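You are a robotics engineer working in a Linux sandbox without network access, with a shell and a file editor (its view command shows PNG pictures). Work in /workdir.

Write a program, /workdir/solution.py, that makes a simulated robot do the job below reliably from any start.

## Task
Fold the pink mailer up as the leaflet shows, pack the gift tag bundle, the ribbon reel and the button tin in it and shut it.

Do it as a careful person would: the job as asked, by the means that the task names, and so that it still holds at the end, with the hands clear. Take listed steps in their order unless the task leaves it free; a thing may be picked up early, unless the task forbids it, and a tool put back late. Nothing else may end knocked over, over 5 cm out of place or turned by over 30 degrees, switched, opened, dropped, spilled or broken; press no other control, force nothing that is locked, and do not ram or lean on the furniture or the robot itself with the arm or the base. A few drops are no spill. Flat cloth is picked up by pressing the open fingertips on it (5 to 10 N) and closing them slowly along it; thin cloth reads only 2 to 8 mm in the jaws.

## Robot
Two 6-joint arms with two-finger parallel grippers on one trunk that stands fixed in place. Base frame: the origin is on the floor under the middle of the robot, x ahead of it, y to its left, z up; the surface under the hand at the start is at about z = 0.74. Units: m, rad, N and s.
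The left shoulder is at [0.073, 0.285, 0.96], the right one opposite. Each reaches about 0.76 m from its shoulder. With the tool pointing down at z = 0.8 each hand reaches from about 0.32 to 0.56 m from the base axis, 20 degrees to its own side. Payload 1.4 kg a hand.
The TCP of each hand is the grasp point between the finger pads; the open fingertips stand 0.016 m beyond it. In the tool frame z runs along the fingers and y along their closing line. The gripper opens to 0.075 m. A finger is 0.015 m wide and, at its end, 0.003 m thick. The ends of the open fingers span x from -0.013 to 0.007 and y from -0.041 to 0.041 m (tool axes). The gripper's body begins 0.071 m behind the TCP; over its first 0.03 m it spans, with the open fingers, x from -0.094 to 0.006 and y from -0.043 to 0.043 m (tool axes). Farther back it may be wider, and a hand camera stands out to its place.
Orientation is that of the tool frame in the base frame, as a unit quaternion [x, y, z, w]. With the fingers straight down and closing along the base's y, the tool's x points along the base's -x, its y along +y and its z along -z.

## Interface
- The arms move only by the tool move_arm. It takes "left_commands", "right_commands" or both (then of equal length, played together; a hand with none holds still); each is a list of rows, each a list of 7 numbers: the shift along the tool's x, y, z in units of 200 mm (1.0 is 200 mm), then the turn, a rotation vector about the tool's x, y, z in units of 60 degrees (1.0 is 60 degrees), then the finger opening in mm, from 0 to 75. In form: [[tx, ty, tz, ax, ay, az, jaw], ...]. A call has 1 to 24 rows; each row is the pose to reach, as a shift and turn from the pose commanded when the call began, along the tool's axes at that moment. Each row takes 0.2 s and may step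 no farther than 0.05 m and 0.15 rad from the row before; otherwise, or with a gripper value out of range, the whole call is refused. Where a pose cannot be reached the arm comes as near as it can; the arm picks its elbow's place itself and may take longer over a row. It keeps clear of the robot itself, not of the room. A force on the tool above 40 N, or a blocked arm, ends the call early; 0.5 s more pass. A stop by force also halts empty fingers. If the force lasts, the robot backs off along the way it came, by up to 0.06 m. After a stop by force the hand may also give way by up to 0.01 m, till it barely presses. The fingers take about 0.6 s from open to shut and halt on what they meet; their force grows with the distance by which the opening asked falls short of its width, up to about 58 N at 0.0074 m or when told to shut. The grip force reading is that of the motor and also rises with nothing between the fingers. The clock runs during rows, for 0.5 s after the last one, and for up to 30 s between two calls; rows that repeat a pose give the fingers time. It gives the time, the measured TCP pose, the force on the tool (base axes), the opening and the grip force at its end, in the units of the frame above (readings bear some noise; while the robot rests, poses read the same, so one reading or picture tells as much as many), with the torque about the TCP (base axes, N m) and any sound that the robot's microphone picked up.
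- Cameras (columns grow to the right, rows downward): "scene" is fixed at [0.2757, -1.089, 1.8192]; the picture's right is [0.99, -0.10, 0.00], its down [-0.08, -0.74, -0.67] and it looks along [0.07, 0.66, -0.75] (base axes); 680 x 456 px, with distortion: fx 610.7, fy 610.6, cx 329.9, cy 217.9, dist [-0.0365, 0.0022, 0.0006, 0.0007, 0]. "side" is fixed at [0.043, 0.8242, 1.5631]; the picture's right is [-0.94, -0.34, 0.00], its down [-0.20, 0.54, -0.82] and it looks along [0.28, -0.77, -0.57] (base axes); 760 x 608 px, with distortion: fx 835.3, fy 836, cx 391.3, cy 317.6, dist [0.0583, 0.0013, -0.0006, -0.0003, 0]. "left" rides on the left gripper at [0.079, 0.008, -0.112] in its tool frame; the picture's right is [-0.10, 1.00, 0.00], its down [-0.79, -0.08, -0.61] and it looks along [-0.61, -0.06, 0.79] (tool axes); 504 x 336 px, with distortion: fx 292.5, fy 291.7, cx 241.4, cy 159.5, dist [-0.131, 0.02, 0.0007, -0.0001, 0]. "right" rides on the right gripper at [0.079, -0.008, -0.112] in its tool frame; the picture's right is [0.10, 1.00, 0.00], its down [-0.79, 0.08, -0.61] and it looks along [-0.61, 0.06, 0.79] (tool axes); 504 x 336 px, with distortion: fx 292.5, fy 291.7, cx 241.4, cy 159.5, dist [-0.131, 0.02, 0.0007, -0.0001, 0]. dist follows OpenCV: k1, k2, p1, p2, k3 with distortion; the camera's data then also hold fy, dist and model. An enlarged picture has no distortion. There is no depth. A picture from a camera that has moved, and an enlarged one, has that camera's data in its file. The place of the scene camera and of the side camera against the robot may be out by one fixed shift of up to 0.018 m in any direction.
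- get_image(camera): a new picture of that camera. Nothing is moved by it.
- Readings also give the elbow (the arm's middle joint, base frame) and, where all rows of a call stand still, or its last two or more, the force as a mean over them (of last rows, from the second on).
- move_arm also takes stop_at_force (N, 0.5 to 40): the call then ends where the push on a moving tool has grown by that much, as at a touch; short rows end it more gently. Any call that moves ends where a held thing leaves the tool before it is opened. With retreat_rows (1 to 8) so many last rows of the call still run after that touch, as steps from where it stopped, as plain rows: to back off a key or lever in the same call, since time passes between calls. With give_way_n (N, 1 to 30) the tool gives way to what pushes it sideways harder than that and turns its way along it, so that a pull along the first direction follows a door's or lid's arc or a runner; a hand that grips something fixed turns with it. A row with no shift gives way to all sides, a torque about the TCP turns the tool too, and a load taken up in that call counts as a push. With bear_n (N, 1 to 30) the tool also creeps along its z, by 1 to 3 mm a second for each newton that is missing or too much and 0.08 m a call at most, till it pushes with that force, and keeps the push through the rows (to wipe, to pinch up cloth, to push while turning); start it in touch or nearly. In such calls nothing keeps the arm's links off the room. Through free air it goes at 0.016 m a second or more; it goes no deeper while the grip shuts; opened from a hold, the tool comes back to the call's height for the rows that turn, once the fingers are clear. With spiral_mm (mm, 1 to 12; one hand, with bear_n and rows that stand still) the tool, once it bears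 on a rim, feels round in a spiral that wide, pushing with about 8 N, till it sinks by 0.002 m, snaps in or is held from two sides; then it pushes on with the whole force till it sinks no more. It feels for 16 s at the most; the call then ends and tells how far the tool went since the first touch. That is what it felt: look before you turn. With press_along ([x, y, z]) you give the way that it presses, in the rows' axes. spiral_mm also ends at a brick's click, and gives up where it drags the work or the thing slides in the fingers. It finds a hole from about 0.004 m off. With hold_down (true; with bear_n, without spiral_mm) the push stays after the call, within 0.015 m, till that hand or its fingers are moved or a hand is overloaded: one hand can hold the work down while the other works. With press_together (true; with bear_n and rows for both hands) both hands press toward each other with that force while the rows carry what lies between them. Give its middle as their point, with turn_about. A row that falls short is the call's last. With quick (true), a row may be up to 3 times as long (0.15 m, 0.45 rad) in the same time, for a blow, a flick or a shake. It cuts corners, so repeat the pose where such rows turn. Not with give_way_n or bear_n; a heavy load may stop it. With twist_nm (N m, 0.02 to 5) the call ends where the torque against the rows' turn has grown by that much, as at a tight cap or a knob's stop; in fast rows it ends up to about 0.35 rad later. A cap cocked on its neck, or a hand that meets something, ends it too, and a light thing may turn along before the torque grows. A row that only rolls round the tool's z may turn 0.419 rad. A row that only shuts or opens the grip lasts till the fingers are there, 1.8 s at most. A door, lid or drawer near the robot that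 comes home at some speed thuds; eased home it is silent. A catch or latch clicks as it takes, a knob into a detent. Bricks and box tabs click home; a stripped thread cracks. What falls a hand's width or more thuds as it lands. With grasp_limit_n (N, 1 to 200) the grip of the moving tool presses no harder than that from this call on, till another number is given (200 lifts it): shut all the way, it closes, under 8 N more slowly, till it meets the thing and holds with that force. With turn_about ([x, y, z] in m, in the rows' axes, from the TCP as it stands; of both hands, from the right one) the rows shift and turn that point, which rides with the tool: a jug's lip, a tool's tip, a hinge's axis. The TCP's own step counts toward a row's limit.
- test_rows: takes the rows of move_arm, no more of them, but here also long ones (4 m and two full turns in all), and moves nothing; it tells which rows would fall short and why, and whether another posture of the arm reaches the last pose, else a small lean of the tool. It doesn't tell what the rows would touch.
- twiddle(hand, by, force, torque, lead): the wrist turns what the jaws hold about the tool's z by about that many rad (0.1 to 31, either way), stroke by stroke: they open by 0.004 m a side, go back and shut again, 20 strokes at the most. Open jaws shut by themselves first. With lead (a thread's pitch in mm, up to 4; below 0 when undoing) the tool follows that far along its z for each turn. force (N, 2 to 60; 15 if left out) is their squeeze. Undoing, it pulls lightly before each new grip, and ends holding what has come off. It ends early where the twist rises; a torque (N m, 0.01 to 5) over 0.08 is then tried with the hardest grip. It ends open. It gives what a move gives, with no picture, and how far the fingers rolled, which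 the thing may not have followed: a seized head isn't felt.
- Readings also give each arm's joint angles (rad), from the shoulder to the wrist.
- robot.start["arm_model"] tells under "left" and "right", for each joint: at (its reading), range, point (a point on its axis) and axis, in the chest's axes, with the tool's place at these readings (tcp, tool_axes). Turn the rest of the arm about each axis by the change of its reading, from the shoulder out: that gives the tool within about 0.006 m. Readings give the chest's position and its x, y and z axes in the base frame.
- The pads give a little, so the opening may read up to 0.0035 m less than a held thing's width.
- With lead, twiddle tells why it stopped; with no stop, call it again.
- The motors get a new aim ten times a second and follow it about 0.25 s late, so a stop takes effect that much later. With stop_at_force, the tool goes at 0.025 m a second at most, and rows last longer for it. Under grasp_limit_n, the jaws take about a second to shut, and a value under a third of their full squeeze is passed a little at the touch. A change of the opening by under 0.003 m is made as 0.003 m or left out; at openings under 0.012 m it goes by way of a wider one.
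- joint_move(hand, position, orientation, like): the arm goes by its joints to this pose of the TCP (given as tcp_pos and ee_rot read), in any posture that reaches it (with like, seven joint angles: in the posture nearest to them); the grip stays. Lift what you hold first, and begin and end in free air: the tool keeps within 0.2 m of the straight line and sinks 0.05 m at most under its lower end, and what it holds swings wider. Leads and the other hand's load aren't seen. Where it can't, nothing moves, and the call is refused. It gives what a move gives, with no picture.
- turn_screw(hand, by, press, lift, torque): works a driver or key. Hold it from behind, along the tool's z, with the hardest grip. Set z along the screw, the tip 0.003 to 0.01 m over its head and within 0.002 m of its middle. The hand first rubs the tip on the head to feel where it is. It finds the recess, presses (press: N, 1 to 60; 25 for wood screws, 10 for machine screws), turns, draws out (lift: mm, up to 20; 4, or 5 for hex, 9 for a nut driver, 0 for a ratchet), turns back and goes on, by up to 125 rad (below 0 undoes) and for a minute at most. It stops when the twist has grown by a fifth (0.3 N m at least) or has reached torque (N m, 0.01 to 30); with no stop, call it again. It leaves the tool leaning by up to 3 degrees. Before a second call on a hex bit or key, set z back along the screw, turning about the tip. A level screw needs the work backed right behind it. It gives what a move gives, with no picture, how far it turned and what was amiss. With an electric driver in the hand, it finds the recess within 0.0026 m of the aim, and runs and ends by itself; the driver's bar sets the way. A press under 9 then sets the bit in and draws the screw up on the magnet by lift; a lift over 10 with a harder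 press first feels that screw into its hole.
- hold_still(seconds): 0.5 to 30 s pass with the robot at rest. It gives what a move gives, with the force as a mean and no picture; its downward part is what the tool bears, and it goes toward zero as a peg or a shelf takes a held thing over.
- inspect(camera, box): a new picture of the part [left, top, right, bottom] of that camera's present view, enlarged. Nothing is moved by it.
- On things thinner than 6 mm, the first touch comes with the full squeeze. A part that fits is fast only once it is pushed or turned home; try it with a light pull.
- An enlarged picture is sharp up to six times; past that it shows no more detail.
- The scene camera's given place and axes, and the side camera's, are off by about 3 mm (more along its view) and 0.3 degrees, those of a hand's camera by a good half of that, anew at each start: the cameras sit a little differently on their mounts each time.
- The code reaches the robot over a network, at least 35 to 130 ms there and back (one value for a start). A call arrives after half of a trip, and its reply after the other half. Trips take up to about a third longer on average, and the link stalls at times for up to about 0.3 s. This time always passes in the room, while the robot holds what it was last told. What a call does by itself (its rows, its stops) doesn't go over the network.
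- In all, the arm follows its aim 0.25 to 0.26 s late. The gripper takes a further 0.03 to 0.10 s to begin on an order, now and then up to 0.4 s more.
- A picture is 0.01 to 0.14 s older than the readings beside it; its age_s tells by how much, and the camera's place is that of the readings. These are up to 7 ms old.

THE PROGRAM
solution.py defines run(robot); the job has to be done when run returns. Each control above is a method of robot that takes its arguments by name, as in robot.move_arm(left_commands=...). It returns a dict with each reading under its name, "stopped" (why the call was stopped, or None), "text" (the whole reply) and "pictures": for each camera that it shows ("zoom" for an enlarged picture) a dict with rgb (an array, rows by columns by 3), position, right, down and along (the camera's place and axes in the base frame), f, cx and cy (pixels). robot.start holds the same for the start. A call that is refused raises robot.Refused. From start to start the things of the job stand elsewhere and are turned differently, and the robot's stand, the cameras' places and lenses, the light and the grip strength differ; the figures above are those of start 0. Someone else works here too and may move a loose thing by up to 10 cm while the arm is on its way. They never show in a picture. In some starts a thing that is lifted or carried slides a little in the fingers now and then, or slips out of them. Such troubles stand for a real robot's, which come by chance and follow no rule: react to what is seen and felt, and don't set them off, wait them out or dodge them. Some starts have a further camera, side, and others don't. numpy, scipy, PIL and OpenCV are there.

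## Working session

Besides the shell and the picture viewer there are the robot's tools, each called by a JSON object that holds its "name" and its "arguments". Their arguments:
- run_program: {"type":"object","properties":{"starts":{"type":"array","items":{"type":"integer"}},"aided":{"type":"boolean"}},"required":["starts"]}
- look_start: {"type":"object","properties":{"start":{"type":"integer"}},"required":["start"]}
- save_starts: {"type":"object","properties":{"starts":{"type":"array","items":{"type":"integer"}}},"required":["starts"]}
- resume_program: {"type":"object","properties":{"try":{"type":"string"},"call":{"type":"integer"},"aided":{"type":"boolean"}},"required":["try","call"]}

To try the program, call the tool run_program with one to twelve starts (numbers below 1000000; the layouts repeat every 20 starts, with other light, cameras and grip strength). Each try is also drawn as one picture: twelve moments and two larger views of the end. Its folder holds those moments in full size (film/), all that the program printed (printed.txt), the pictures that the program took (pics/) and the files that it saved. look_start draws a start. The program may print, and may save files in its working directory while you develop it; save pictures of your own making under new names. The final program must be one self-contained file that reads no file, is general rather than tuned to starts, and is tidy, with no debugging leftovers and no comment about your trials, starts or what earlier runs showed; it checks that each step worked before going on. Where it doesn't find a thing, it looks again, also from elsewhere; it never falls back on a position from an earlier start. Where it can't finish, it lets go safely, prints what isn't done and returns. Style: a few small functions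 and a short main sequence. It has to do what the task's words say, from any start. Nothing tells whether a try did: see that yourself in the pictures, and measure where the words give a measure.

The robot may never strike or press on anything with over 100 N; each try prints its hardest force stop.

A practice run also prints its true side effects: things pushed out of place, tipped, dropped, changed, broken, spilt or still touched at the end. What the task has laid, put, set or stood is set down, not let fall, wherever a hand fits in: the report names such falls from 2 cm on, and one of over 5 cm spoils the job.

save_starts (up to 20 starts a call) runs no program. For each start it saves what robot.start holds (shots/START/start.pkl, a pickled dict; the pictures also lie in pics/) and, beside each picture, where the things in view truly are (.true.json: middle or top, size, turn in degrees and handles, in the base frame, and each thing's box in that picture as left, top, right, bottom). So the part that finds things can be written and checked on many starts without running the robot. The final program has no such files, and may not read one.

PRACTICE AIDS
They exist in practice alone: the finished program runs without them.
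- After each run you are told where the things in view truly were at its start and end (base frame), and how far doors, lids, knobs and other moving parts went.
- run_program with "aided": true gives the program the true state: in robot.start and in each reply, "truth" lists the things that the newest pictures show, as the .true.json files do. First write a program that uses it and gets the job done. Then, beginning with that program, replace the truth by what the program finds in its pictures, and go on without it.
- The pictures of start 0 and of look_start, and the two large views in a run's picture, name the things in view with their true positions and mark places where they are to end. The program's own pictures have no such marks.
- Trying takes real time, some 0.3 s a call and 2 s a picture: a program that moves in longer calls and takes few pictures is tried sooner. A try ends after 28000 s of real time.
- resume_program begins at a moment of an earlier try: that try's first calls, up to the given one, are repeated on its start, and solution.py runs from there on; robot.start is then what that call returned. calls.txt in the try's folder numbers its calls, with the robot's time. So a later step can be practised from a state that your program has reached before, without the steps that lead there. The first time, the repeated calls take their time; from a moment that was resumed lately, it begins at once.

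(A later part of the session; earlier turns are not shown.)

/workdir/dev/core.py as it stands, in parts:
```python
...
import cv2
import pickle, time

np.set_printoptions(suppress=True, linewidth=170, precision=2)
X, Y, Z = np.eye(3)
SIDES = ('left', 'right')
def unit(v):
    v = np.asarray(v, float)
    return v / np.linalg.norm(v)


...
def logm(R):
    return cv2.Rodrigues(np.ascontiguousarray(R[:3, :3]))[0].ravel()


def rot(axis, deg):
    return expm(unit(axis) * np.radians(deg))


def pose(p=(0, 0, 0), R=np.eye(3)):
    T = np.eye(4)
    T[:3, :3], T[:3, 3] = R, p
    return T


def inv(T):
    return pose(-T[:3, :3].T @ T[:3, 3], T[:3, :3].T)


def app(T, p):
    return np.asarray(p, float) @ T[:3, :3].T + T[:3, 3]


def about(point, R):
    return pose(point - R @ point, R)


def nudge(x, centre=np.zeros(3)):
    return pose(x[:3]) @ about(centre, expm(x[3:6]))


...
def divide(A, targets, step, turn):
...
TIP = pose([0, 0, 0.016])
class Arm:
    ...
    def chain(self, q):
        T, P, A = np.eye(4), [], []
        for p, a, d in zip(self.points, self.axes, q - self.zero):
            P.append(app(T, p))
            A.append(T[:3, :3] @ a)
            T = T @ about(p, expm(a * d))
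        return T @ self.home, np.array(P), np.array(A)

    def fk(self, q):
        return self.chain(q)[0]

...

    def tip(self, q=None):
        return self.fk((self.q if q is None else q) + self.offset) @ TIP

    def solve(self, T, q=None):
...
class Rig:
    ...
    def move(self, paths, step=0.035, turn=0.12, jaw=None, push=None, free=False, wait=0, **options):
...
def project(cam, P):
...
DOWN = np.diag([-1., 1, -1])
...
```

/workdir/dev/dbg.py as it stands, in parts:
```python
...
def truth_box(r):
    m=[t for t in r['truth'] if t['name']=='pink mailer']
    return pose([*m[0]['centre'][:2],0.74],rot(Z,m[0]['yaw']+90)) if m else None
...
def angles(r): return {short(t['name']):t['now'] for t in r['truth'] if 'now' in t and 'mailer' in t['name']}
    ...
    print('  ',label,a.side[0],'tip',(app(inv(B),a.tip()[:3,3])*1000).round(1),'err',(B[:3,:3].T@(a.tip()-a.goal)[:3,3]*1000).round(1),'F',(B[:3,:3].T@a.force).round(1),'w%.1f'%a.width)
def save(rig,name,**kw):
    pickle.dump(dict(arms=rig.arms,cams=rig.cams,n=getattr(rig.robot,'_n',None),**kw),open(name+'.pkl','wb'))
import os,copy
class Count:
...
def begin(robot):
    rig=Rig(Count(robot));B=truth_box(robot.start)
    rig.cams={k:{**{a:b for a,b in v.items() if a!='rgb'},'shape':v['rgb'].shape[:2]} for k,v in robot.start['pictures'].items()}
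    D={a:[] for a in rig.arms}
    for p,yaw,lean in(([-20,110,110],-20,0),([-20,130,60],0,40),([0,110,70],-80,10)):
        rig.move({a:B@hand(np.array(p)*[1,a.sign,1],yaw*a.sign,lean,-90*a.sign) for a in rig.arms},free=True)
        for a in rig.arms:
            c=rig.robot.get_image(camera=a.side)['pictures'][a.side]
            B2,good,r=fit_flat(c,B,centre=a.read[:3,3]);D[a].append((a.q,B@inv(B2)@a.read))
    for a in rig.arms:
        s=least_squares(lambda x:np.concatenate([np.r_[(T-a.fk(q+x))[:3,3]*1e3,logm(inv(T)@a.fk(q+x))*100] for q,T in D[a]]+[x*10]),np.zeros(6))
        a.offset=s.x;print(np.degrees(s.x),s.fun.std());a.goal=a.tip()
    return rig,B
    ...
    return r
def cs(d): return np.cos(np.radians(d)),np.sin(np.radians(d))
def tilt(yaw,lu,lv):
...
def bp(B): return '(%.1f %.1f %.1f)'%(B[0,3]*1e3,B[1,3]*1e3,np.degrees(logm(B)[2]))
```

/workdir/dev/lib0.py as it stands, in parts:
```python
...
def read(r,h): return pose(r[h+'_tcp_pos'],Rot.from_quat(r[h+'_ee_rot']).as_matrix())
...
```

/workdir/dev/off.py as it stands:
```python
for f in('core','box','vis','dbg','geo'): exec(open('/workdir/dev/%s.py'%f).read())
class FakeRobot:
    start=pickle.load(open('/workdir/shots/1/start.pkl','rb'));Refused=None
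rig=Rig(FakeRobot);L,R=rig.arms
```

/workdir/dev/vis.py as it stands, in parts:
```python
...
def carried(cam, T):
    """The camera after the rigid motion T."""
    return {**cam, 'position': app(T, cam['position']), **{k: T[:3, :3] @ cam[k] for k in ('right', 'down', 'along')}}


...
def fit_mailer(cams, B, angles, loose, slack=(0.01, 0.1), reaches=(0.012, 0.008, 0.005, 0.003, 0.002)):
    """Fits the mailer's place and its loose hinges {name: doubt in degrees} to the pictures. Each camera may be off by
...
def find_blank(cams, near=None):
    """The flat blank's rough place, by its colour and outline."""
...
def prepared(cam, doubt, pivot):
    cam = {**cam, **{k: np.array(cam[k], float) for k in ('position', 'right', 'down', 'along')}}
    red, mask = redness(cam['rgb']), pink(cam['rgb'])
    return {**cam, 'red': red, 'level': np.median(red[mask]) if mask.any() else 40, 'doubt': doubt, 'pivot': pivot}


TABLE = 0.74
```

View /workdir/v/a.png

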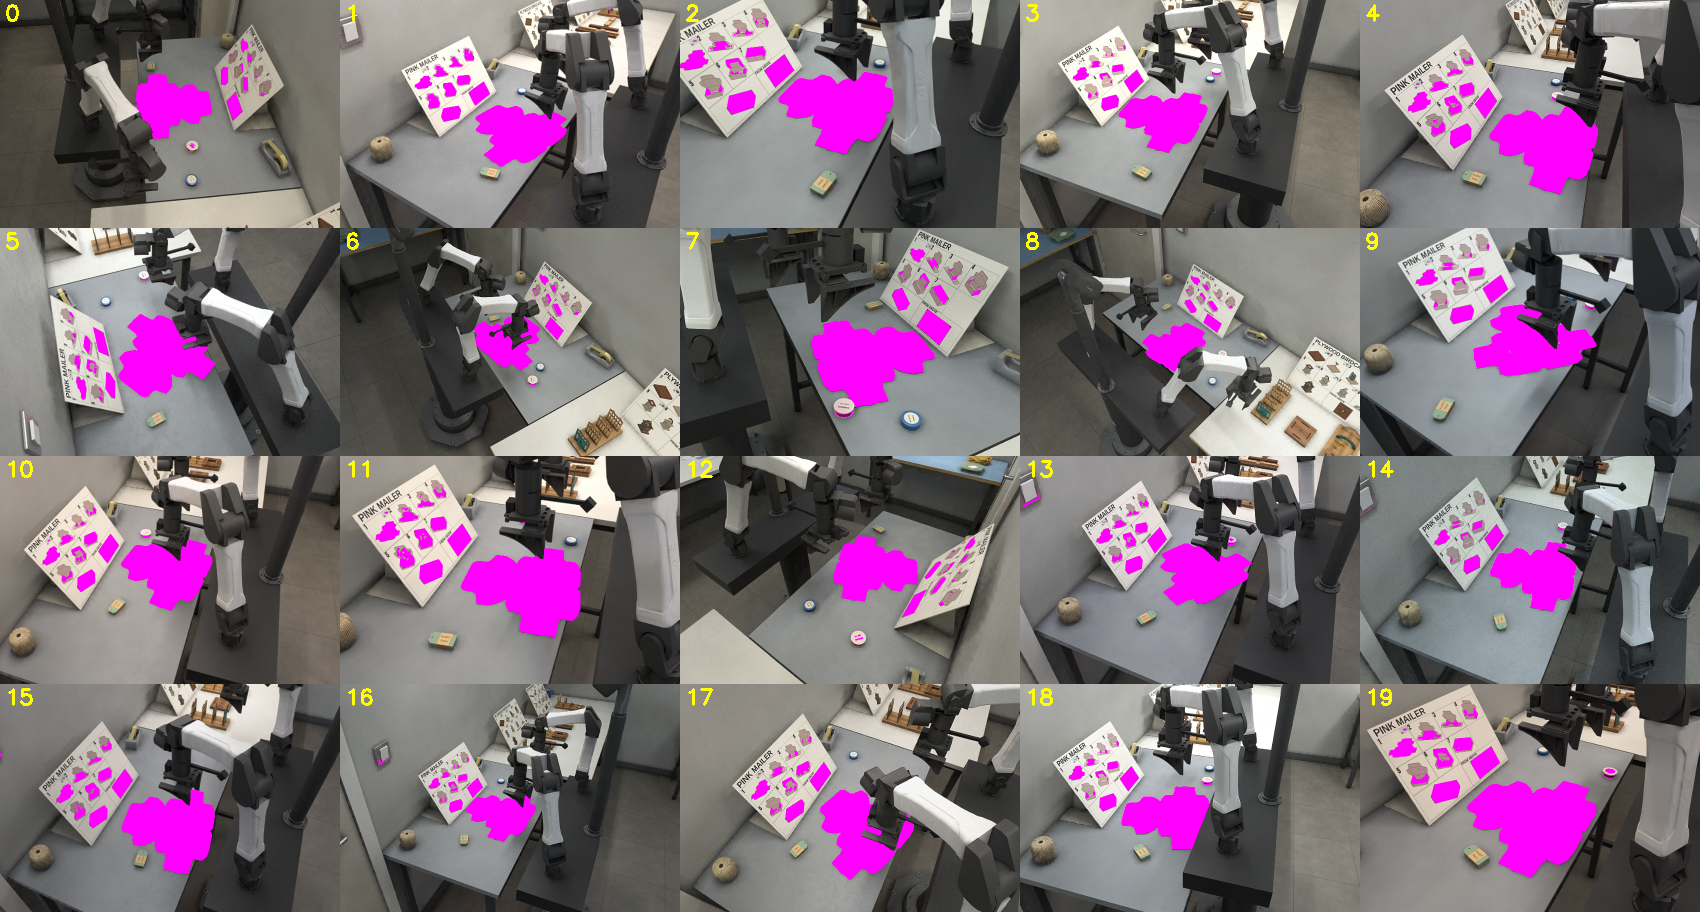

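```bash
cd /workdir; cat > dev/cal.py <<'EOF'
def heading(B):
    return np.degrees(logm(B)[2])


def tilted(yaw, ahead=0, left=0):
    """Fingers down, turned by yaw, then pointing so many degrees ahead and to the left."""
    return rot(-Y, ahead) @ rot(X, left) @ rot(Z, yaw) @ DOWN


def easy(arm, p, yaw=0, lean=0):
    """The fingertip at p, leaning away from the shoulder by lean degrees, or more where the reach asks for it."""
    out = np.r_[(p - arm.points[0])[:2], 0]
    lean = np.clip((np.linalg.norm(out) + 0.5 * (p[2] - TABLE) - 0.44) / 0.0042, lean, 55)
    return pose(p, rot(np.cross(out, Z), lean) @ rot(Z, yaw) @ DOWN)


class Eyes:
    """The cameras, and what their pictures of the flat blank tell about the arms' true joint angles."""

    def __init__(self, rig):
        self.rig = rig
        self.fixed = {k: prepared(c, (0.012, 0.006), c['position']) for k, c in rig.robot.start['pictures'].items() if k not in SIDES}
        self.shift = {k: np.eye(4) for k in self.fixed}
        self.views, self.places = [], []

    def hand(self, arm, doubt=(0.002, 0.008)):
        reply = self.rig.robot.get_image(camera=arm.side)
        self.last = reply
        cam = prepared(reply['pictures'][arm.side], doubt, None)
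        cam = carried(cam, arm.true(arm.q) @ arm.mount @ inv(arm.read))
        return {**cam, 'pivot': cam['position']}

    def zoom(self, name, P, doubt=(0.001, 0.001)):
        """An enlarged picture, from a fixed camera, of the points P."""
        cam = self.fixed[name]
        size = np.array(cam['red'].shape[::-1])
        u = project(carried(cam, self.shift[name]), P).clip(0, size)
        if np.ptp(u, axis=0).min() < 20:
            return None
        self.last = self.rig.robot.inspect(camera=name, box=[int(x) for x in (*u.min(0), *u.max(0))])
        cam = carried(prepared(self.last['pictures']['zoom'], doubt, None), self.shift[name])
        return {**cam, 'pivot': cam['position']}

    def sight(self, arm):
        """Notes where the hand's camera truly is against the flat blank."""
        cam = self.hand(arm, (0.015, 0.06))
        B = self.places[-1]
        for guess in (B, find_blank([cam], B)[0]):
            _, _, (shift,), info, share = fit_mailer([cam], guess, {}, {}, (1e-6, 1e-6), (0.025, 0.016, 0.01, 0.006, 0.004, 0.002, 0.002))
            good, every = np.sum([(0, 1), *share.values()], 0)
            print('   sight', arm.side, good, every)
            if good > 50 and good > 0.5 * every:
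                T = inv(guess) @ shift @ arm.true(arm.q) @ arm.mount
                turn = np.kron(np.eye(2), guess[:3, :3])
                doubt = turn.T @ np.linalg.inv(info)[3:, 3:] @ turn + np.diag(np.repeat([0.0007, 0.003], 3) ** 2)
                self.views.append((arm, arm.q, len(self.places) - 1, T, app(inv(guess) @ shift, cam['pivot']), np.linalg.inv(np.linalg.cholesky(doubt))))
                return True
        return False

    def calibrate(self):
        """Finds the joints' offsets, the cameras' seats and the blank's places that best explain all sights."""
        arms, start = self.rig.arms, list(self.places)
        sigma = np.r_[np.tile(np.r_[[0.05] * 6, [0.0016] * 3, [0.003] * 3], 2), np.tile([0.03, 0.03, 0.1], len(start))]

        def misfit(x):
            x = x * sigma
            for arm, part in zip(arms, x[:24].reshape(2, 12)):
                arm.offset, arm.mount = part[:6], nudge(part[6:], np.array([0.079, 0, -0.112]))
            self.places = [nudge(np.r_[d[:2], 0, 0, 0, d[2]], B[:3, 3]) @ B for d, B in zip(x[24:].reshape(-1, 3), start)]
            out = [x / sigma]
            for arm, q, k, T, pivot, weight in self.views:
                D = inv(self.places[k]) @ arm.true(q) @ arm.mount @ inv(T)
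                out.append(weight @ np.r_[app(D, pivot) - pivot, logm(D)])
            return np.concatenate(out)
        r = misfit(least_squares(misfit, np.zeros(len(sigma)), loss='soft_l1', f_scale=2).x)
        print('   calib', np.degrees([a.offset for a in arms]).round(1).tolist(), r[len(sigma):].reshape(-1, 6).std(1).round(1), bp(self.places[-1]))
        for arm in arms:
            arm.goal = arm.tip()
        return self.places[-1]


def survey(rig, eyes, B, views):
    """Looks at the flat blank from several sides with both hands and gives its place."""
    eyes.places.append(B)
    for p, yaw, lean, left in views:
        poses = {}
        for a in rig.arms:
            T = easy(a, B[:3, 3] + np.multiply(p, [1, a.sign, 1]) / 1000, yaw * a.sign, lean)
            poses[a] = about(T[:3, 3], rot(X, -left * a.sign)) @ T
        rig.move(poses, free=True)
        for a in rig.arms:
            eyes.sight(a)
        B = eyes.calibrate()
    return B


def drag(rig, B, target):
    """Slides the flat blank over the table under two fingertips."""
    def spots(T, z):
        return {a: easy(a, app(T, [0.02, 0.105 * a.sign, z]), 0, 25) for a in rig.arms}
    press = {a: -4 * Z for a in rig.arms}
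    rig.move(spots(B, 0.03), jaw={a: 0 for a in rig.arms}, free=True)
    rig.move(spots(B, 0.003), step=0.01)
    rig.move(spots(B, 0.003), push=press)
    steps = [spots(T, 0.003) for T in divide(B, [target], 0.015, 0.1)]
    way = {a: unit((steps[-1][a] - a.goal)[:3, 3] + 1e-6) for a in rig.arms}
    rig.move({a: [s[a] for s in steps] for a in rig.arms}, push={a: press[a] + 1.5 * way[a] for a in rig.arms})
    p = [a.tip()[:3, 3] for a in rig.arms]
    rig.move(spots(target, 0.04))
    v = unit((p[0] - p[1]) * [1, 1, 0])
    return pose(np.r_[(p[0] + p[1])[:2] / 2, TABLE], np.c_[np.cross(v, Z), v, Z]) @ pose([-0.02, 0, 0])
EOF
python3 - <<'EOF'
s=open('/workdir/dev/core.py').read()
s=s.replace("import pickle, time\n","import pickle, time\nfrom scipy.optimize import least_squares\n")
s=s.replace("""    def tip(self, q=None):
        return self.fk((self.q if q is None else q) + self.offset) @ TIP
""","""    def true(self, q):
        return self.fk(q + self.offset)

    def tip(self, q=None):
        return self.true(self.q if q is None else q) @ TIP
""")
open('/workdir/dev/core.py','w').write(s)
s=open('/workdir/dev/dbg.py').read()
i=s.index("def save(rig,name,**kw):\n    pickle.dump(dict(arms=rig.arms");j=s.index("import os,copy")
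s=s[:i]+s[j:]
i=s.index("def save(rig,name");j=s.index("def cs(d)")
s=s[:i]+'''import io
class _P(pickle.Pickler):
    def persistent_id(s,o):
        if isinstance(o,Count): return 'robot'
        if isinstance(o,type) and o.__name__ in('Arm','Rig','Eyes','Job'): return o.__name__
    def reducer_override(s,o):
        if type(o).__name__ in('Arm','Rig','Eyes','Job'): return object.__new__,(type(o),),o.__dict__
        return NotImplemented
def save(rig,name,**kw):
    with open('/workdir/ck/%s.pkl'%name,'wb') as f: _P(f).dump((rig,rig.robot.n,kw))
    print('CHECKPOINT',name,'call',rig.robot.n)
def load(robot,name):
    c=Count(robot)
    class U(pickle.Unpickler):
        def persistent_load(s,k): return c if k=='robot' else globals()[k]
    rig,c.n,kw=U(open('/workdir/ck/%s.pkl'%name,'rb')).load()
    return rig,kw
'''+s[j:]
open('/workdir/dev/dbg.py','w').write(s)
EOF
cat > dev/e10.py <<'EOF'
def run(robot):
    rig=Rig(Count(robot));eyes=Eyes(rig);L,R=rig.arms;Bt=truth_box(robot.start);print('true',bp(Bt))
    B,v=find_blank(eyes.fixed.values());print(bp(B),v)
    rig.move({a:easy(a,np.array([.31,B[1,3]/2+.17*a.sign,.93])) for a in rig.arms},free=True)
    B=survey(rig,eyes,B,[((-40,110,130),-20,10,0),((0,110,80),-70,20,0)])
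    x0=float(np.clip(Bt[0,3]+.02,.345,.41))
    B=drag(rig,B,pose([x0,0,TABLE]));print('dragged',bp(B))
    B=survey(rig,eyes,B,[((-30,110,80),0,0,40),((-40,120,70),35,0,0),((40,100,50),0,35,0),((-60,100,70),-90,5,15),((-20,150,100),0,10,0),((0,70,40),-40,40,0)])
    print('true',bp(truth_box(eyes.last)))
    save(rig,'cal%d'%(Bt[0,3]*1000+.5),eyes=eyes,B=B,Bt=[Bt,truth_box(eyes.last)])
EOF
cat > dev/mk.sh <<'EOF'
#!/bin/bash
cd /workdir/dev; cat core.py box.py vis.py cal.py dbg.py "$@" > /workdir/solution.py
EOF
sed -i "s/'core','box','vis','dbg','geo'/'core','box','vis','cal','dbg','geo'/" dev/off.py
dev/mk.sh e10.py
```

```text
(no output)
```

{"name": "run_program", "arguments": {"starts": [1,13,7], "aided": true}}

```text
start 1: the program ran to its end; ended at 36 s after 30 calls; force stops 0; side effects: none; picture: runs/020_start1/film.png
truly, at the start (base frame, m): pink mailer middle [0.405, -0.036, 0.741], turned -103.0 degrees; gift tag bundle middle [0.417, 0.226, 0.748], turned -166.0 degrees; pink mailer inside top [0.409, -0.037, 0.743], turned -103.0 degrees; ribbon reel middle [0.456, -0.34, 0.748], turned -132.0 degrees; button tin middle [0.591, -0.317, 0.748], turned 127.0 degrees; pink mailer front wall middle [0.329, -0.019, 0.741], turned to 0.0 degrees (shut 90.0, open 0.0); pink mailer right inner wall middle [0.366, -0.211, 0.741], turned to 0.0 degrees (shut 90.0, open 0.0); pink mailer left front ear middle [0.354, 0.09, 0.741], turned to -0.0 degrees (shut 90.0, open 0.0); pink mailer right wall top middle [0.372, -0.183, 0.741], turned to -0.0 degrees (shut 90.0, open 0.0); pink mailer right outer wall middle [0.379, -0.154, 0.741], turned to -0.0 degrees (shut 90.0, open 0.0); pink mailer right front ear middle [0.306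, -0.129, 0.741], turned to -0.0 degrees (shut 90.0, open 0.0); pink mailer left outer wall middle [0.431, 0.081, 0.741], turned to -0.0 degrees (shut 90.0, open 0.0); pink mailer right back ear middle [0.455, -0.163, 0.741], turned to 0.0 degrees (shut 90.0, open 0.0); pink mailer left wall top middle [0.437, 0.11, 0.741], turned to -0.0 degrees (shut 90.0, open 0.0); pink mailer left inner wall middle [0.444, 0.138, 0.741], turned to -0.0 degrees (shut 90.0, open 0.0); pink mailer right lid wing middle [0.534, -0.169, 0.741], turned to 0.0 degrees (shut 90.0, open 0.0)
truly, at the end (base frame, m): pink mailer middle [0.422, 0.006, 0.742], turned -90.0 degrees; gift tag bundle middle [0.417, 0.232, 0.748], turned -175.0 degrees; pink mailer inside top [0.426, 0.006, 0.743], turned -90.0 degrees; ribbon reel middle [0.456, -0.34, 0.748], turned -132.0 degrees; button tin middle [0.591, -0.317, 0.748], turned 127.0 degrees; pink mailer right outer wall middle [0.422, -0.114, 0.742], turned to -0.0 degrees (shut 90.0, open 0.0); pink mailer left outer wall middle [0.422, 0.126, 0.742], turned to -0.0 degrees (shut 90.0, open 0.0); pink mailer right wall top middle [0.422, -0.144, 0.742], turned to 0.4 degrees (shut 90.0, open 0.0); pink mailer left front ear middle [0.346, 0.119, 0.742], turned to 0.1 degrees (shut 90.0, open 0.0); pink mailer left wall top middle [0.423, 0.156, 0.742], turned to 0.1 degrees (shut 90.0, open 0.0); pink mailer right front ear middle [0.345, -0.106, 0.742], turned to 0.1 degrees (shut 90.0, open 0.0); pink mailer right back ear middle [0.498, -0.106, 0.742], turned to 0.1 degrees (shut 90.0, open 0.0); pink mailer left back ear middle [0.499, 0.118, 0.742], turned to 0.1 degrees (shut 90.0, open 0.0); pink mailer front wall middle [0.344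, 0.007, 0.742], turned to 0.1 degrees (shut 90.0, open 0.0); pink mailer right inner wall middle [0.421, -0.173, 0.742], turned to 0.2 degrees (shut 90.0, open 0.0); pink mailer left inner wall middle [0.423, 0.185, 0.742], turned to 0.1 degrees (shut 90.0, open 0.0)
truly, parts that move: pink mailer front wall turns from 90 (shut) to 0 (open) degrees: 0 at the start, 0 to 0.1 on the way, 0.1 at the end; pink mailer right inner wall turns from 90 (shut) to 0 (open) degrees: 0 at the start, 0 to 0.2 on the way, 0.2 at the end; pink mailer left front ear turns from 90 (shut) to 0 (open) degrees: -0 at the start, -0 to 0.1 on the way, 0.1 at the end; pink mailer right wall top turns from 90 (shut) to 0 (open) degrees: -0 at the start, -0 to 0.4 on the way, 0.4 at the end; pink mailer right outer wall turns from 90 (shut) to 0 (open) degrees: -0 at the start, -0 to -0 on the way, -0 at the end; pink mailer right front ear turns from 90 (shut) to 0 (open) degrees: -0 at the start, -0 to 0.1 on the way, 0.1 at the end; pink mailer left outer wall turns from 90 (shut) to 0 (open) degrees: -0 at the start, -0 to -0 on the way, -0 at the end; pink mailer right back ear turns from 90 (shut) to 0 (open) degrees: 0 at the start, 0 to 0.1 on the way, 0.1 at the end
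true (405.0 -36.0 -13.0)
(404.0 -28.0 -12.0) 1.9015948
   sight left 260 321
   sight right 238 319
   calib [[1.4, -0.4, 0.8, -0.1, 2.2, -1.1], [-1.3, 0.3, -0.2, 5.6, -0.8, 0.2]] [0.  0.1] (392.3 -41.7 -14.7)
   sight left 237 330
   sight right 244 329
   calib [[2.3, 0.6, -0.8, 0.6, 2.5, -0.2], [-2.7, 0.5, -0.2, 5.6, -0.8, -1.4]] [0.4 0.7 0.4 0.7] (394.9 -47.4 -14.6)
dragged (411.1 -1.9 -0.6)
   sight left 200 316
   sight right 194 308
   calib [[2.4, 0.2, -0.3, 0.5, 2.4, -0.4], [-2.5, -0.2, 0.5, 5.5, -0.8, -1.0]] [0.3 0.8 0.6 0.7 0.2 0.4] (410.7 -5.0 -2.5)
   sight left 130 165
   sight right 145 180
   calib [[2.3, -0.0, 0.0, 0.2, 2.4, -0.4], [-2.2, -0.1, 0.4, 5.2, -0.7, -0.8]] [0.3 0.8 0.7 0.8 0.1 0.2 0.9 0.7] (409.7 -3.3 -2.3)
   sight left 185 234
   sight right 182 234
   calib [[2.3, -0.1, 0.3, -0.0, 2.4, -0.3], [-2.1, 0.0, 0.5, 5.2, -0.7, -1.0]] [0.4 1.  0.8 0.6 0.4 0.3 1.  0.9 0.7 0.9] (409.3 -3.2 -2.2)
   sight left 168 252
   sight right 157 244
   calib [[2.5, 0.0, 0.2, 0.0, 2.3, -0.3], [-2.2, -0.0, 0.6, 5.2, -0.7, -0.9]] [0.4 0.9 0.9 0.7 0.4 0.4 1.1 0.9 0.8 0.9 0.7 0.5] (408.9 -4.3 -2.5)
   sight left 153 233
   sight right 146 232
   calib [[2.5, 0.0, 0.2, 0.0, 2.2, -0.4], [-2.2, -0.0, 0.6, 5.1, -0.7, -0.9]] [0.5 1.  1.  0.6 0.5 0.3 1.  0.7 0.7 0.8 0.8 0.6 1.  1. ] (409.0 -4.5 -2.5)
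   sight left 234 314
   sight right 276 349
   calib [[2.6, 0.4, -0.3, 0.2, 2.3, -0.3], [-2.5, -0.1, 0.8, 5.1, -0.7, -1.0]] [0.5 0.9 0.9 0.6 0.5 0.3 1.2 0.8 0.6 0.7 0.8 0.6 1.  1.2 1.2 1. ] (409.5 -6.0 -2.6)
true (422.0 6.0 0.0)
CHECKPOINT cal405 call 30

start 13: the program ran to its end; ended at 39 s after 30 calls; force stops 0; side effects: none; picture: runs/020_start13/film.png
truly, at the start (base frame, m): pink mailer middle [0.382, 0.0, 0.741], turned -118.0 degrees; gift tag bundle middle [0.508, 0.306, 0.748], turned 60.0 degrees; pink mailer inside top [0.386, -0.002, 0.743], turned -118.0 degrees; ribbon reel middle [0.377, -0.276, 0.748], turned -35.0 degrees; button tin middle [0.462, -0.257, 0.748], turned 83.0 degrees; pink mailer front wall middle [0.314, 0.037, 0.741], turned to 0.0 degrees (shut 90.0, open 0.0); pink mailer left front ear middle [0.368, 0.135, 0.741], turned to -0.0 degrees (shut 90.0, open 0.0); pink mailer right inner wall middle [0.297, -0.158, 0.741], turned to 0.0 degrees (shut 90.0, open 0.0); pink mailer right back ear middle [0.397, -0.135, 0.741], turned to 0.0 degrees (shut 90.0, open 0.0); pink mailer right wall top middle [0.311, -0.132, 0.741], turned to 0.0 degrees (shut 90.0, open 0.0); pink mailer left outer wall middle [0.439, 0.105, 0.741], turned to -0.0 degrees (shut 90.0, open 0.0); pink mailer right lid wing middle [0.471, -0.163, 0.741], turned to 0.0 degrees (shut 90.0, open 0.0); pink mailer right outer wall middle [0.325, -0.106, 0.741], turned to -0.0 degrees (shut 90.0, open 0.0); pink mailer left wall top middle [0.453, 0.132, 0.741], turned to -0.0 degrees (shut 90.0, open 0.0); pink mailer right front ear middle [0.262, -0.063, 0.741], turned to -0.0 degrees (shut 90.0, open 0.0); pink mailer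 left inner wall middle [0.467, 0.157, 0.741], turned to 0.0 degrees (shut 90.0, open 0.0)
truly, at the end (base frame, m): pink mailer middle [0.398, 0.008, 0.742], turned -100.0 degrees; gift tag bundle middle [0.508, 0.306, 0.748], turned 60.0 degrees; pink mailer inside top [0.402, 0.008, 0.743], turned -100.0 degrees; ribbon reel middle [0.377, -0.276, 0.748], turned -35.0 degrees; button tin middle [0.462, -0.257, 0.748], turned 83.0 degrees; pink mailer right outer wall middle [0.377, -0.11, 0.742], turned to -0.0 degrees (shut 90.0, open 0.0); pink mailer left outer wall middle [0.419, 0.126, 0.742], turned to -0.0 degrees (shut 90.0, open 0.0); pink mailer right wall top middle [0.372, -0.139, 0.742], turned to 0.2 degrees (shut 90.0, open 0.0); pink mailer left front ear middle [0.342, 0.132, 0.742], turned to 0.1 degrees (shut 90.0, open 0.0); pink mailer right back ear middle [0.454, -0.116, 0.742], turned to 0.1 degrees (shut 90.0, open 0.0); pink mailer left wall top middle [0.424, 0.156, 0.742], turned to 0.1 degrees (shut 90.0, open 0.0); pink mailer right front ear middle [0.303, -0.089, 0.742], turned to 0.1 degrees (shut 90.0, open 0.0); pink mailer front wall middle [0.321, 0.022, 0.742], turned to 0.1 degrees (shut 90.0, open 0.0); pink mailer right inner wall middle [0.367, -0.168, 0.742], turned to -0.0 degrees (shut 90.0, open 0.0); pink mailer left back ear middle [0.493, 0.105, 0.742], turned to 0.1 degrees (shut 90.0, open 0.0); pink mailer back wall middle [0.475, -0.005, 0.742], turned to 0.0 degrees (shut 90.0, open 0.0)
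truly, parts that move: pink mailer front wall turns from 90 (shut) to 0 (open) degrees: 0 at the start, 0 to 0.1 on the way, 0.1 at the end; pink mailer left front ear turns from 90 (shut) to 0 (open) degrees: -0 at the start, -0 to 0.1 on the way, 0.1 at the end; pink mailer right inner wall turns from 90 (shut) to 0 (open) degrees: 0 at the start, 0 to 0 on the way, -0 at the end; pink mailer right back ear turns from 90 (shut) to 0 (open) degrees: 0 at the start, 0 to 0.1 on the way, 0.1 at the end; pink mailer right wall top turns from 90 (shut) to 0 (open) degrees: 0 at the start, 0 to 0.2 on the way, 0.2 at the end; pink mailer left outer wall turns from 90 (shut) to 0 (open) degrees: -0 at the start, -0 to -0 on the way, -0 at the end; pink mailer right lid wing turns from 90 (shut) to 0 (open) degrees: 0 at the start, 0 to 0 on the way, 0 at the end; pink mailer right outer wall turns from 90 (shut) to 0 (open) degrees: -0 at the start, -0 to -0 on the way, -0 at the end
true (382.0 0.0 -28.0)
(380.0 -4.0 -28.0) 2.0205445
   sight left 274 324
   sight right 230 297
   calib [[-0.7, -0.1, 0.1, -0.5, -0.7, 0.7], [-0.8, -0.3, -0.1, -0.4, -1.1, 0.6]] [0. 0.] (386.3 -2.2 -29.2)
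   sight left 241 341
   sight right 234 295
   calib [[-0.7, -0.2, 0.4, -0.7, -0.6, 1.3], [-1.1, -0.3, -0.0, -0.4, -1.2, -0.3]] [0.2 0.4 0.2 0.4] (386.0 -2.9 -28.7)
dragged (397.3 1.9 -5.9)
   sight left 207 327
   sight right 226 326
   calib [[-0.4, -0.3, 0.5, -0.9, -0.5, 1.7], [-1.1, -0.5, 0.4, -0.8, -1.2, -0.7]] [0.2 0.7 0.3 0.2 0.5 0.6] (401.1 6.4 -10.2)
   sight left 134 164
   sight right 132 181
   calib [[-0.5, -0.5, 0.9, -1.2, -0.4, 1.7], [-0.9, -0.5, 0.4, -1.0, -1.2, -0.5]] [0.2 0.8 0.3 0.3 0.4 0.6 0.8 0.8] (400.5 8.0 -10.0)
   sight left 171 225
   sight right 183 231
   calib [[-0.7, -0.5, 1.1, -1.3, -0.4, 1.6], [-0.6, -0.1, -0.2, -0.8, -1.1, -0.6]] [0.2 0.9 0.4 0.3 0.4 0.5 1.  0.9 0.8 1. ] (400.9 9.9 -9.8)
   sight left 183 274
   sight right 143 226
   calib [[-0.8, -0.5, 1.1, -1.3, -0.5, 1.6], [-0.6, 0.1, -0.4, -0.6, -1.1, -0.6]] [0.3 0.8 0.5 0.3 0.6 0.5 1.1 0.9 0.9 0.9 0.8 0.3] (401.3 10.0 -9.7)
   sight left 157 228
   sight right 138 228
   calib [[-0.8, -0.5, 1.1, -1.3, -0.5, 1.6], [-0.6, 0.1, -0.5, -0.6, -1.2, -0.6]] [0.3 0.9 0.6 0.4 0.6 0.5 1.  0.9 0.8 0.8 0.9 0.3 0.9 0.8] (401.5 9.9 -9.7)
   sight left 228 304
   sight right 264 332
   calib [[-0.6, -0.2, 0.6, -1.1, -0.5, 1.5], [-0.8, -0.1, -0.1, -0.7, -1.2, -0.7]] [0.2 0.8 0.5 0.3 0.6 0.4 1.1 0.9 0.8 0.9 0.9 0.4 1.  0.9 0.6 0.6] (401.9 8.0 -9.9)
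true (398.0 8.0 -10.0)
CHECKPOINT cal382 call 30

start 7: the program ran to its end; ended at 40 s after 30 calls; force stops 0; side effects: none; picture: runs/020_start7/film.png
truly, at the start (base frame, m): pink mailer middle [0.439, -0.23, 0.741], turned -99.0 degrees; gift tag bundle middle [0.649, 0.013, 0.748], turned -175.0 degrees; pink mailer inside top [0.443, -0.23, 0.743], turned -99.0 degrees; ribbon reel middle [0.337, -0.422, 0.748], turned 146.0 degrees; button tin middle [0.465, -0.52, 0.748], turned 70.0 degrees; pink mailer left front ear middle [0.381, -0.107, 0.741], turned to -0.0 degrees (shut 90.0, open 0.0); pink mailer right front ear middle [0.346, -0.329, 0.741], turned to -0.0 degrees (shut 90.0, open 0.0); pink mailer front wall middle [0.362, -0.218, 0.741], turned to 0.0 degrees (shut 90.0, open 0.0); pink mailer left wall top middle [0.462, -0.082, 0.741], turned to 0.0 degrees (shut 90.0, open 0.0); pink mailer left inner wall middle [0.467, -0.053, 0.741], turned to 0.0 degrees (shut 90.0, open 0.0); pink mailer left outer wall middle [0.458, -0.111, 0.741], turned to -0.0 degrees (shut 90.0, open 0.0); pink mailer right inner wall middle [0.411, -0.406, 0.741], turned to -0.0 degrees (shut 90.0, open 0.0); pink mailer right wall top middle [0.416, -0.378, 0.741], turned to -0.0 degrees (shut 90.0, open 0.0); pink mailer right outer wall middle [0.42, -0.348, 0.741], turned to -0.0 degrees (shut 90.0, open 0.0); pink mailer right back ear middle [0.497, -0.353, 0.741], turned to 0.0 degrees (shut 90.0, open 0.0); pink mailer left back ear middle [0.532, -0.131, 0.741], turned to 0.0 degrees (shut 90.0, open 0.0)
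truly, at the end (base frame, m): pink mailer middle [0.425, -0.035, 0.741], turned -91.0 degrees; gift tag bundle middle [0.661, 0.059, 0.748], turned 159.0 degrees; pink mailer inside top [0.429, -0.035, 0.743], turned -91.0 degrees; ribbon reel middle [0.337, -0.422, 0.748], turned 146.0 degrees; button tin middle [0.465, -0.52, 0.748], turned 70.0 degrees; pink mailer right outer wall middle [0.424, -0.155, 0.742], turned to 0.0 degrees (shut 90.0, open 0.0); pink mailer left outer wall middle [0.427, 0.085, 0.742], turned to 0.0 degrees (shut 90.0, open 0.0); pink mailer right wall top middle [0.423, -0.185, 0.742], turned to 0.1 degrees (shut 90.0, open 0.0); pink mailer left front ear middle [0.35, 0.079, 0.742], turned to 0.0 degrees (shut 90.0, open 0.0); pink mailer left wall top middle [0.428, 0.115, 0.742], turned to -0.2 degrees (shut 90.0, open 0.0); pink mailer right front ear middle [0.347, -0.146, 0.742], turned to 0.0 degrees (shut 90.0, open 0.0); pink mailer right back ear middle [0.5, -0.148, 0.742], turned to 0.2 degrees (shut 90.0, open 0.0); pink mailer left back ear middle [0.504, 0.076, 0.742], turned to 0.3 degrees (shut 90.0, open 0.0); pink mailer right inner wall middle [0.423, -0.214, 0.742], turned to 0.0 degrees (shut 90.0, open 0.0); pink mailer front wall middle [0.348, -0.034, 0.742], turned to 0.2 degrees (shut 90.0, open 0.0); pink mailer left inner wall middle [0.428, 0.144, 0.742], turned to 0.3 degrees (shut 90.0, open 0.0)
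truly, parts that move: pink mailer left front ear turns from 90 (shut) to 0 (open) degrees: -0 at the start, -0 to -0 on the way, 0 at the end; pink mailer right front ear turns from 90 (shut) to 0 (open) degrees: -0 at the start, -0 to -0 on the way, 0 at the end; pink mailer front wall turns from 90 (shut) to 0 (open) degrees: 0 at the start, 0 to 0.2 on the way, 0.2 at the end; pink mailer left wall top turns from 90 (shut) to 0 (open) degrees: 0 at the start, -0.3 to 0 on the way, -0.2 at the end; pink mailer left inner wall turns from 90 (shut) to 0 (open) degrees: 0 at the start, 0 to 0.3 on the way, 0.3 at the end; pink mailer left outer wall turns from 90 (shut) to 0 (open) degrees: -0 at the start, -0 to -0 on the way, 0 at the end; pink mailer right inner wall turns from 90 (shut) to 0 (open) degrees: -0 at the start, -0 to -0 on the way, 0 at the end; pink mailer right wall top turns from 90 (shut) to 0 (open) degrees: -0 at the start, -0 to 0.1 on the way, 0.1 at the end
true (439.0 -230.0 -9.0)
(444.0 -236.0 -8.0) 2.104793
   sight left 227 255
   sight right 250 311
   calib [[0.5, -0.1, -0.0, -2.9, -0.5, 0.0], [-1.7, -0.1, -0.7, 2.3, -2.0, 0.6]] [0.1 0. ] (440.7 -236.9 -10.8)
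   sight left 274 345
   sight right 221 334
   calib [[1.4, 0.1, -0.2, -2.8, -0.6, 0.2], [-3.1, -1.1, 0.5, 2.2, -2.1, 0.2]] [0.5 0.4 0.5 0.4] (434.2 -243.3 -11.7)
dragged (415.6 -0.5 2.7)
   sight left 200 318
   sight right 44 303
   sight right 169 296
   calib [[1.3, 0.6, -1.0, -2.5, -0.4, 0.3], [-2.9, -0.4, 0.0, 2.0, -1.9, -0.1]] [0.4 0.7 0.7 0.6 0.5 0.5] (428.8 -44.9 -3.0)
   sight left 134 164
   sight right 141 173
   calib [[1.4, 0.5, -1.0, -2.6, -0.2, 0.4], [-2.9, -0.1, -0.1, 1.9, -2.0, -0.2]] [0.6 0.6 0.8 0.6 0.4 0.6 1.2 0.4] (428.6 -45.3 -3.0)
   sight left 188 238
   sight right 175 235
   calib [[1.5, 0.3, -0.4, -3.0, -0.2, 0.7], [-2.9, 0.1, 0.0, 1.7, -2.0, -0.5]] [0.9 0.8 0.6 0.6 0.7 0.6 1.2 0.6 0.7 1.2] (428.5 -45.8 -2.8)
   sight left 170 252
   sight right 165 248
   calib [[1.6, 0.3, -0.4, -3.0, -0.4, 0.7], [-3.1, -0.2, 0.4, 1.6, -2.0, -0.4]] [1.  0.9 0.7 0.5 0.7 0.5 1.2 0.6 0.7 1.2 1.  0.6] (427.5 -47.3 -3.0)
   sight left 152 235
   sight right 135 228
   calib [[1.6, 0.4, -0.7, -2.8, -0.4, 0.6], [-3.1, -0.1, 0.4, 1.6, -2.0, -0.5]] [1.1 0.8 0.7 0.6 0.8 0.7 1.1 0.5 0.6 1.1 1.1 0.6 0.9 1.1] (428.0 -48.0 -3.1)
   sight left 238 314
   sight right 236 315
   calib [[1.7, 0.4, -0.7, -2.9, -0.3, 0.7], [-3.3, -0.2, 0.5, 1.6, -2.0, -0.6]] [1.1 0.9 0.7 0.6 0.9 0.6 1.1 0.6 0.6 1.  1.1 0.7 1.  1.2 1.  1. ] (427.9 -48.8 -3.1)
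true (425.0 -35.0 -1.0)
CHECKPOINT cal439 call 30
```

```bash
cd /workdir
cat > dev/b5.py <<'EOF'
exec(open('dev/off.py').read())
def grav(a,q):
    T,P,A=a.chain(q)
    places=[(P[1]+P[2])/2,(P[2]+P[3])/2,(P[3]+P[4])/2,app(T,[-.044,0,-.11])];W=(14.4,9.6,4.6,9.3);first=[0,0,1,2,3,3]
    return np.array([-sum(np.cross(A[j],p-P[j])[2]*w for p,w in list(zip(places,W))[first[j]:]) for j in range(6)])
for n in(405,382,439):
    rig,kw=load(FakeRobot,'cal%d'%n);eyes=kw['eyes'];Bt=kw['Bt']
    for a in rig.arms:
        V=[v for v in eyes.views if v[0] is a]
        G=[grav(a,v[1]) for v in V]
        for mode in('off','base','grav','base+grav'):
            sig=np.r_[[.05]*6,[.0016]*3,[.003]*3,[.01 if 'base' in mode else 1e-9]*3,[.02 if 'base' in mode else 1e-9]*2,np.array([1,1,8,8,8])*(.005 if 'grav' in mode else 1e-9),[.0005,.0005,.006]*2]
            def f(x,raw=False):
                x=x*sig;out=[x/sig];rr=[]
                for (arm,q,k,T,pv,w),g in zip(V,G):
                    Bk=Bt[k]@nudge(np.r_[x[22+3*k:24+3*k],0,0,0,x[24+3*k]])
                    D=inv(Bk)@nudge(np.r_[x[12:17],0],a.points[0])@a.fk(q+x[:6]+np.r_[0,x[17:22]]*g)@nudge(x[6:12],np.array([.079,0,-.112]))@inv(T)
                    out.append(w@np.r_[app(D,pv)-pv,logm(D)]);tp=(T@TIP)[:3,3];rr.append(app(D,tp)-tp)
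                return np.array(rr) if raw else np.concatenate(out)
            s=least_squares(f,np.zeros(len(sig)));x=s.x*sig
            print(n,a.side[0],mode,'cost %.0f tip rms %.1f'%(2*s.cost,1e3*np.sqrt((f(s.x,1)**2).sum(1).mean())),'off',np.degrees(x[:6]).round(1),'mnt',(x[6:9]*1e3).round(1),*(['base',(x[12:15]*1e3).round(1),np.degrees(x[15:17]).round(1)] if 'base' in mode else []),*(['g',(x[17:22]*1e3).round(1)] if 'grav' in mode else []))
EOF
python3 dev/b5.py
```

```text
405 l off cost 58 tip rms 1.6 off [ 0.4  0.7 -0.8  0.4  2.3 -0.4] mnt [ 0.3  0.2 -0.3]
405 l base cost 46 tip rms 1.3 off [-0.1 -1.3  1.   0.7  2.3 -0.7] mnt [-0.7  0.4 -2.2] base [ 4.7 -7.3 -6.9] [-0.1 -0. ]
405 l grav cost 40 tip rms 1.2 off [ 0.5  1.4 -1.   0.1  2.3 -0.3] mnt [0.  0.7 0.9] g [-2.2  1.2 16.  -2.8 -0.2]
405 l base+grav cost 32 tip rms 1.1 off [ 0.   0.3  0.3  0.4  2.4 -0.6] mnt [-0.9  0.5 -0.6] base [ 3.3 -6.1 -5.6] [-0.5 -0.4] g [-1.9  1.3 15.1 11.2 -0.2]
405 r off cost 174 tip rms 3.4 off [-2.   3.2 -4.1  6.5 -0.8 -1.6] mnt [ 1.5  3.4 -1.5]
405 r base cost 47 tip rms 1.4 off [-0.6 -0.3  1.4  4.9 -1.2 -1.2] mnt [ 1.5  1.6 -2.4] base [25.3  2.2 -1. ] [-0.3 -0.4]
405 r grav cost 146 tip rms 3.1 off [-1.9  4.4 -3.7  6.1 -0.8 -1.4] mnt [ 1.5  2.7 -0.3] g [ -3.3  -1.5  16.  -12.7  -0.1]
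405 r base+grav cost 39 tip rms 1.4 off [-0.5  1.4  0.9  4.7 -1.1 -1.1] mnt [ 1.5  1.5 -1.2] base [23.9  1.1 -0.1] [ 0.1 -0.7] g [-1.9  0.2 10.5 11.   0.1]
382 l off cost 44 tip rms 1.3 off [-0.5 -0.8  1.5 -1.3 -0.5  1.6] mnt [ 1.8 -0.4 -1.2]
382 l base cost 39 tip rms 1.1 off [-0.8 -1.6  1.4 -0.6 -0.5  1.5] mnt [ 1.1 -0.5 -2.5] base [-0.9 -2.6 -5.4] [0.1 0.1]
382 l grav cost 36 tip rms 1.2 off [-0.4 -0.2  1.1 -1.5 -0.5  1.7] mnt [ 1.6 -0.1 -0.4] g [-1.7  1.4 10.5  9.1 -0.1]
382 l base+grav cost 31 tip rms 1.0 off [-0.7 -0.2  0.9 -0.8 -0.4  1.5] mnt [ 1.  -0.4 -1.2] base [-1.9 -1.7 -4.5] [-0.4 -0.3] g [-1.8  0.8 11.3 11.6 -0.1]
382 r off cost 29 tip rms 1.5 off [-0.5 -0.5  0.6 -1.  -1.2 -0.7] mnt [-0.3 -0.3 -1.2]
382 r base cost 26 tip rms 1.5 off [-0.8  0.2 -0.1 -1.1 -1.4 -0.6] mnt [-0.1 -0.3 -0.6] base [-3.9 -0.3  2. ] [-0.2 -0.1]
382 r grav cost 27 tip rms 1.6 off [-0.5 -0.6  0.6 -1.1 -1.2 -0.6] mnt [-0.3 -0.4 -0.7] g [-0.1  0.2  5.3  5.  -0.2]
382 r base+grav cost 24 tip rms 1.5 off [-0.7  0.6 -0.3 -1.1 -1.4 -0.6] mnt [-0.2 -0.4  0. ] base [-4.1 -0.7  1.9] [-0.  -0.4] g [-0.   0.4  5.8  7.5 -0.2]
439 l off cost 90 tip rms 2.1 off [ 0.5 -1.4  2.4 -4.1 -0.3  0.8] mnt [-0.4 -0.6 -2.6]
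439 l base cost 55 tip rms 1.6 off [-0.7 -0.7  0.5 -3.  -0.6  0.6] mnt [-0.9 -1.  -2.6] base [-12.7  -3.4  -2. ] [0.3 0. ]
439 l grav cost 76 tip rms 1.8 off [ 0.5 -2.4  2.5 -4.2 -0.4  0.8] mnt [-0.8 -0.5 -1. ] g [ 1.3  0.8  8.2 16.5  0.2]
439 l base+grav cost 39 tip rms 1.3 off [-0.6 -0.6 -0.2 -3.2 -0.2  0.6] mnt [-0.8 -1.1 -0.6] base [-14.   -3.   -1.2] [-0.3 -0.1] g [ 0.8  1.1 13.3 16.3  0.2]
439 r off cost 84 tip rms 2.2 off [-1.3  1.  -1.1  1.9 -2.  -0.7] mnt [ 2.3  0.9 -4.2]
439 r base cost 40 tip rms 1.2 off [-1.   0.   1.1  1.4 -2.5 -0.5] mnt [ 2.8  0.3 -3.5] base [ 9.6  0.6 -0.3] [-0.3 -0.8]
439 r grav cost 70 tip rms 2.2 off [-1.2  1.1 -0.9  1.8 -2.1 -0.7] mnt [ 2.2  0.6 -2.7] g [-0.8 -0.8 13.1 13.5  0.2]
439 r base+grav cost 34 tip rms 1.1 off [-1.  -0.2  0.7  1.3 -2.4 -0.5] mnt [ 2.7  0.2 -2.4] base [ 9.3  0.  -0.5] [-0.3 -0.8] g [ 0.4  0.9 10.7 13.3 -0.1]
```

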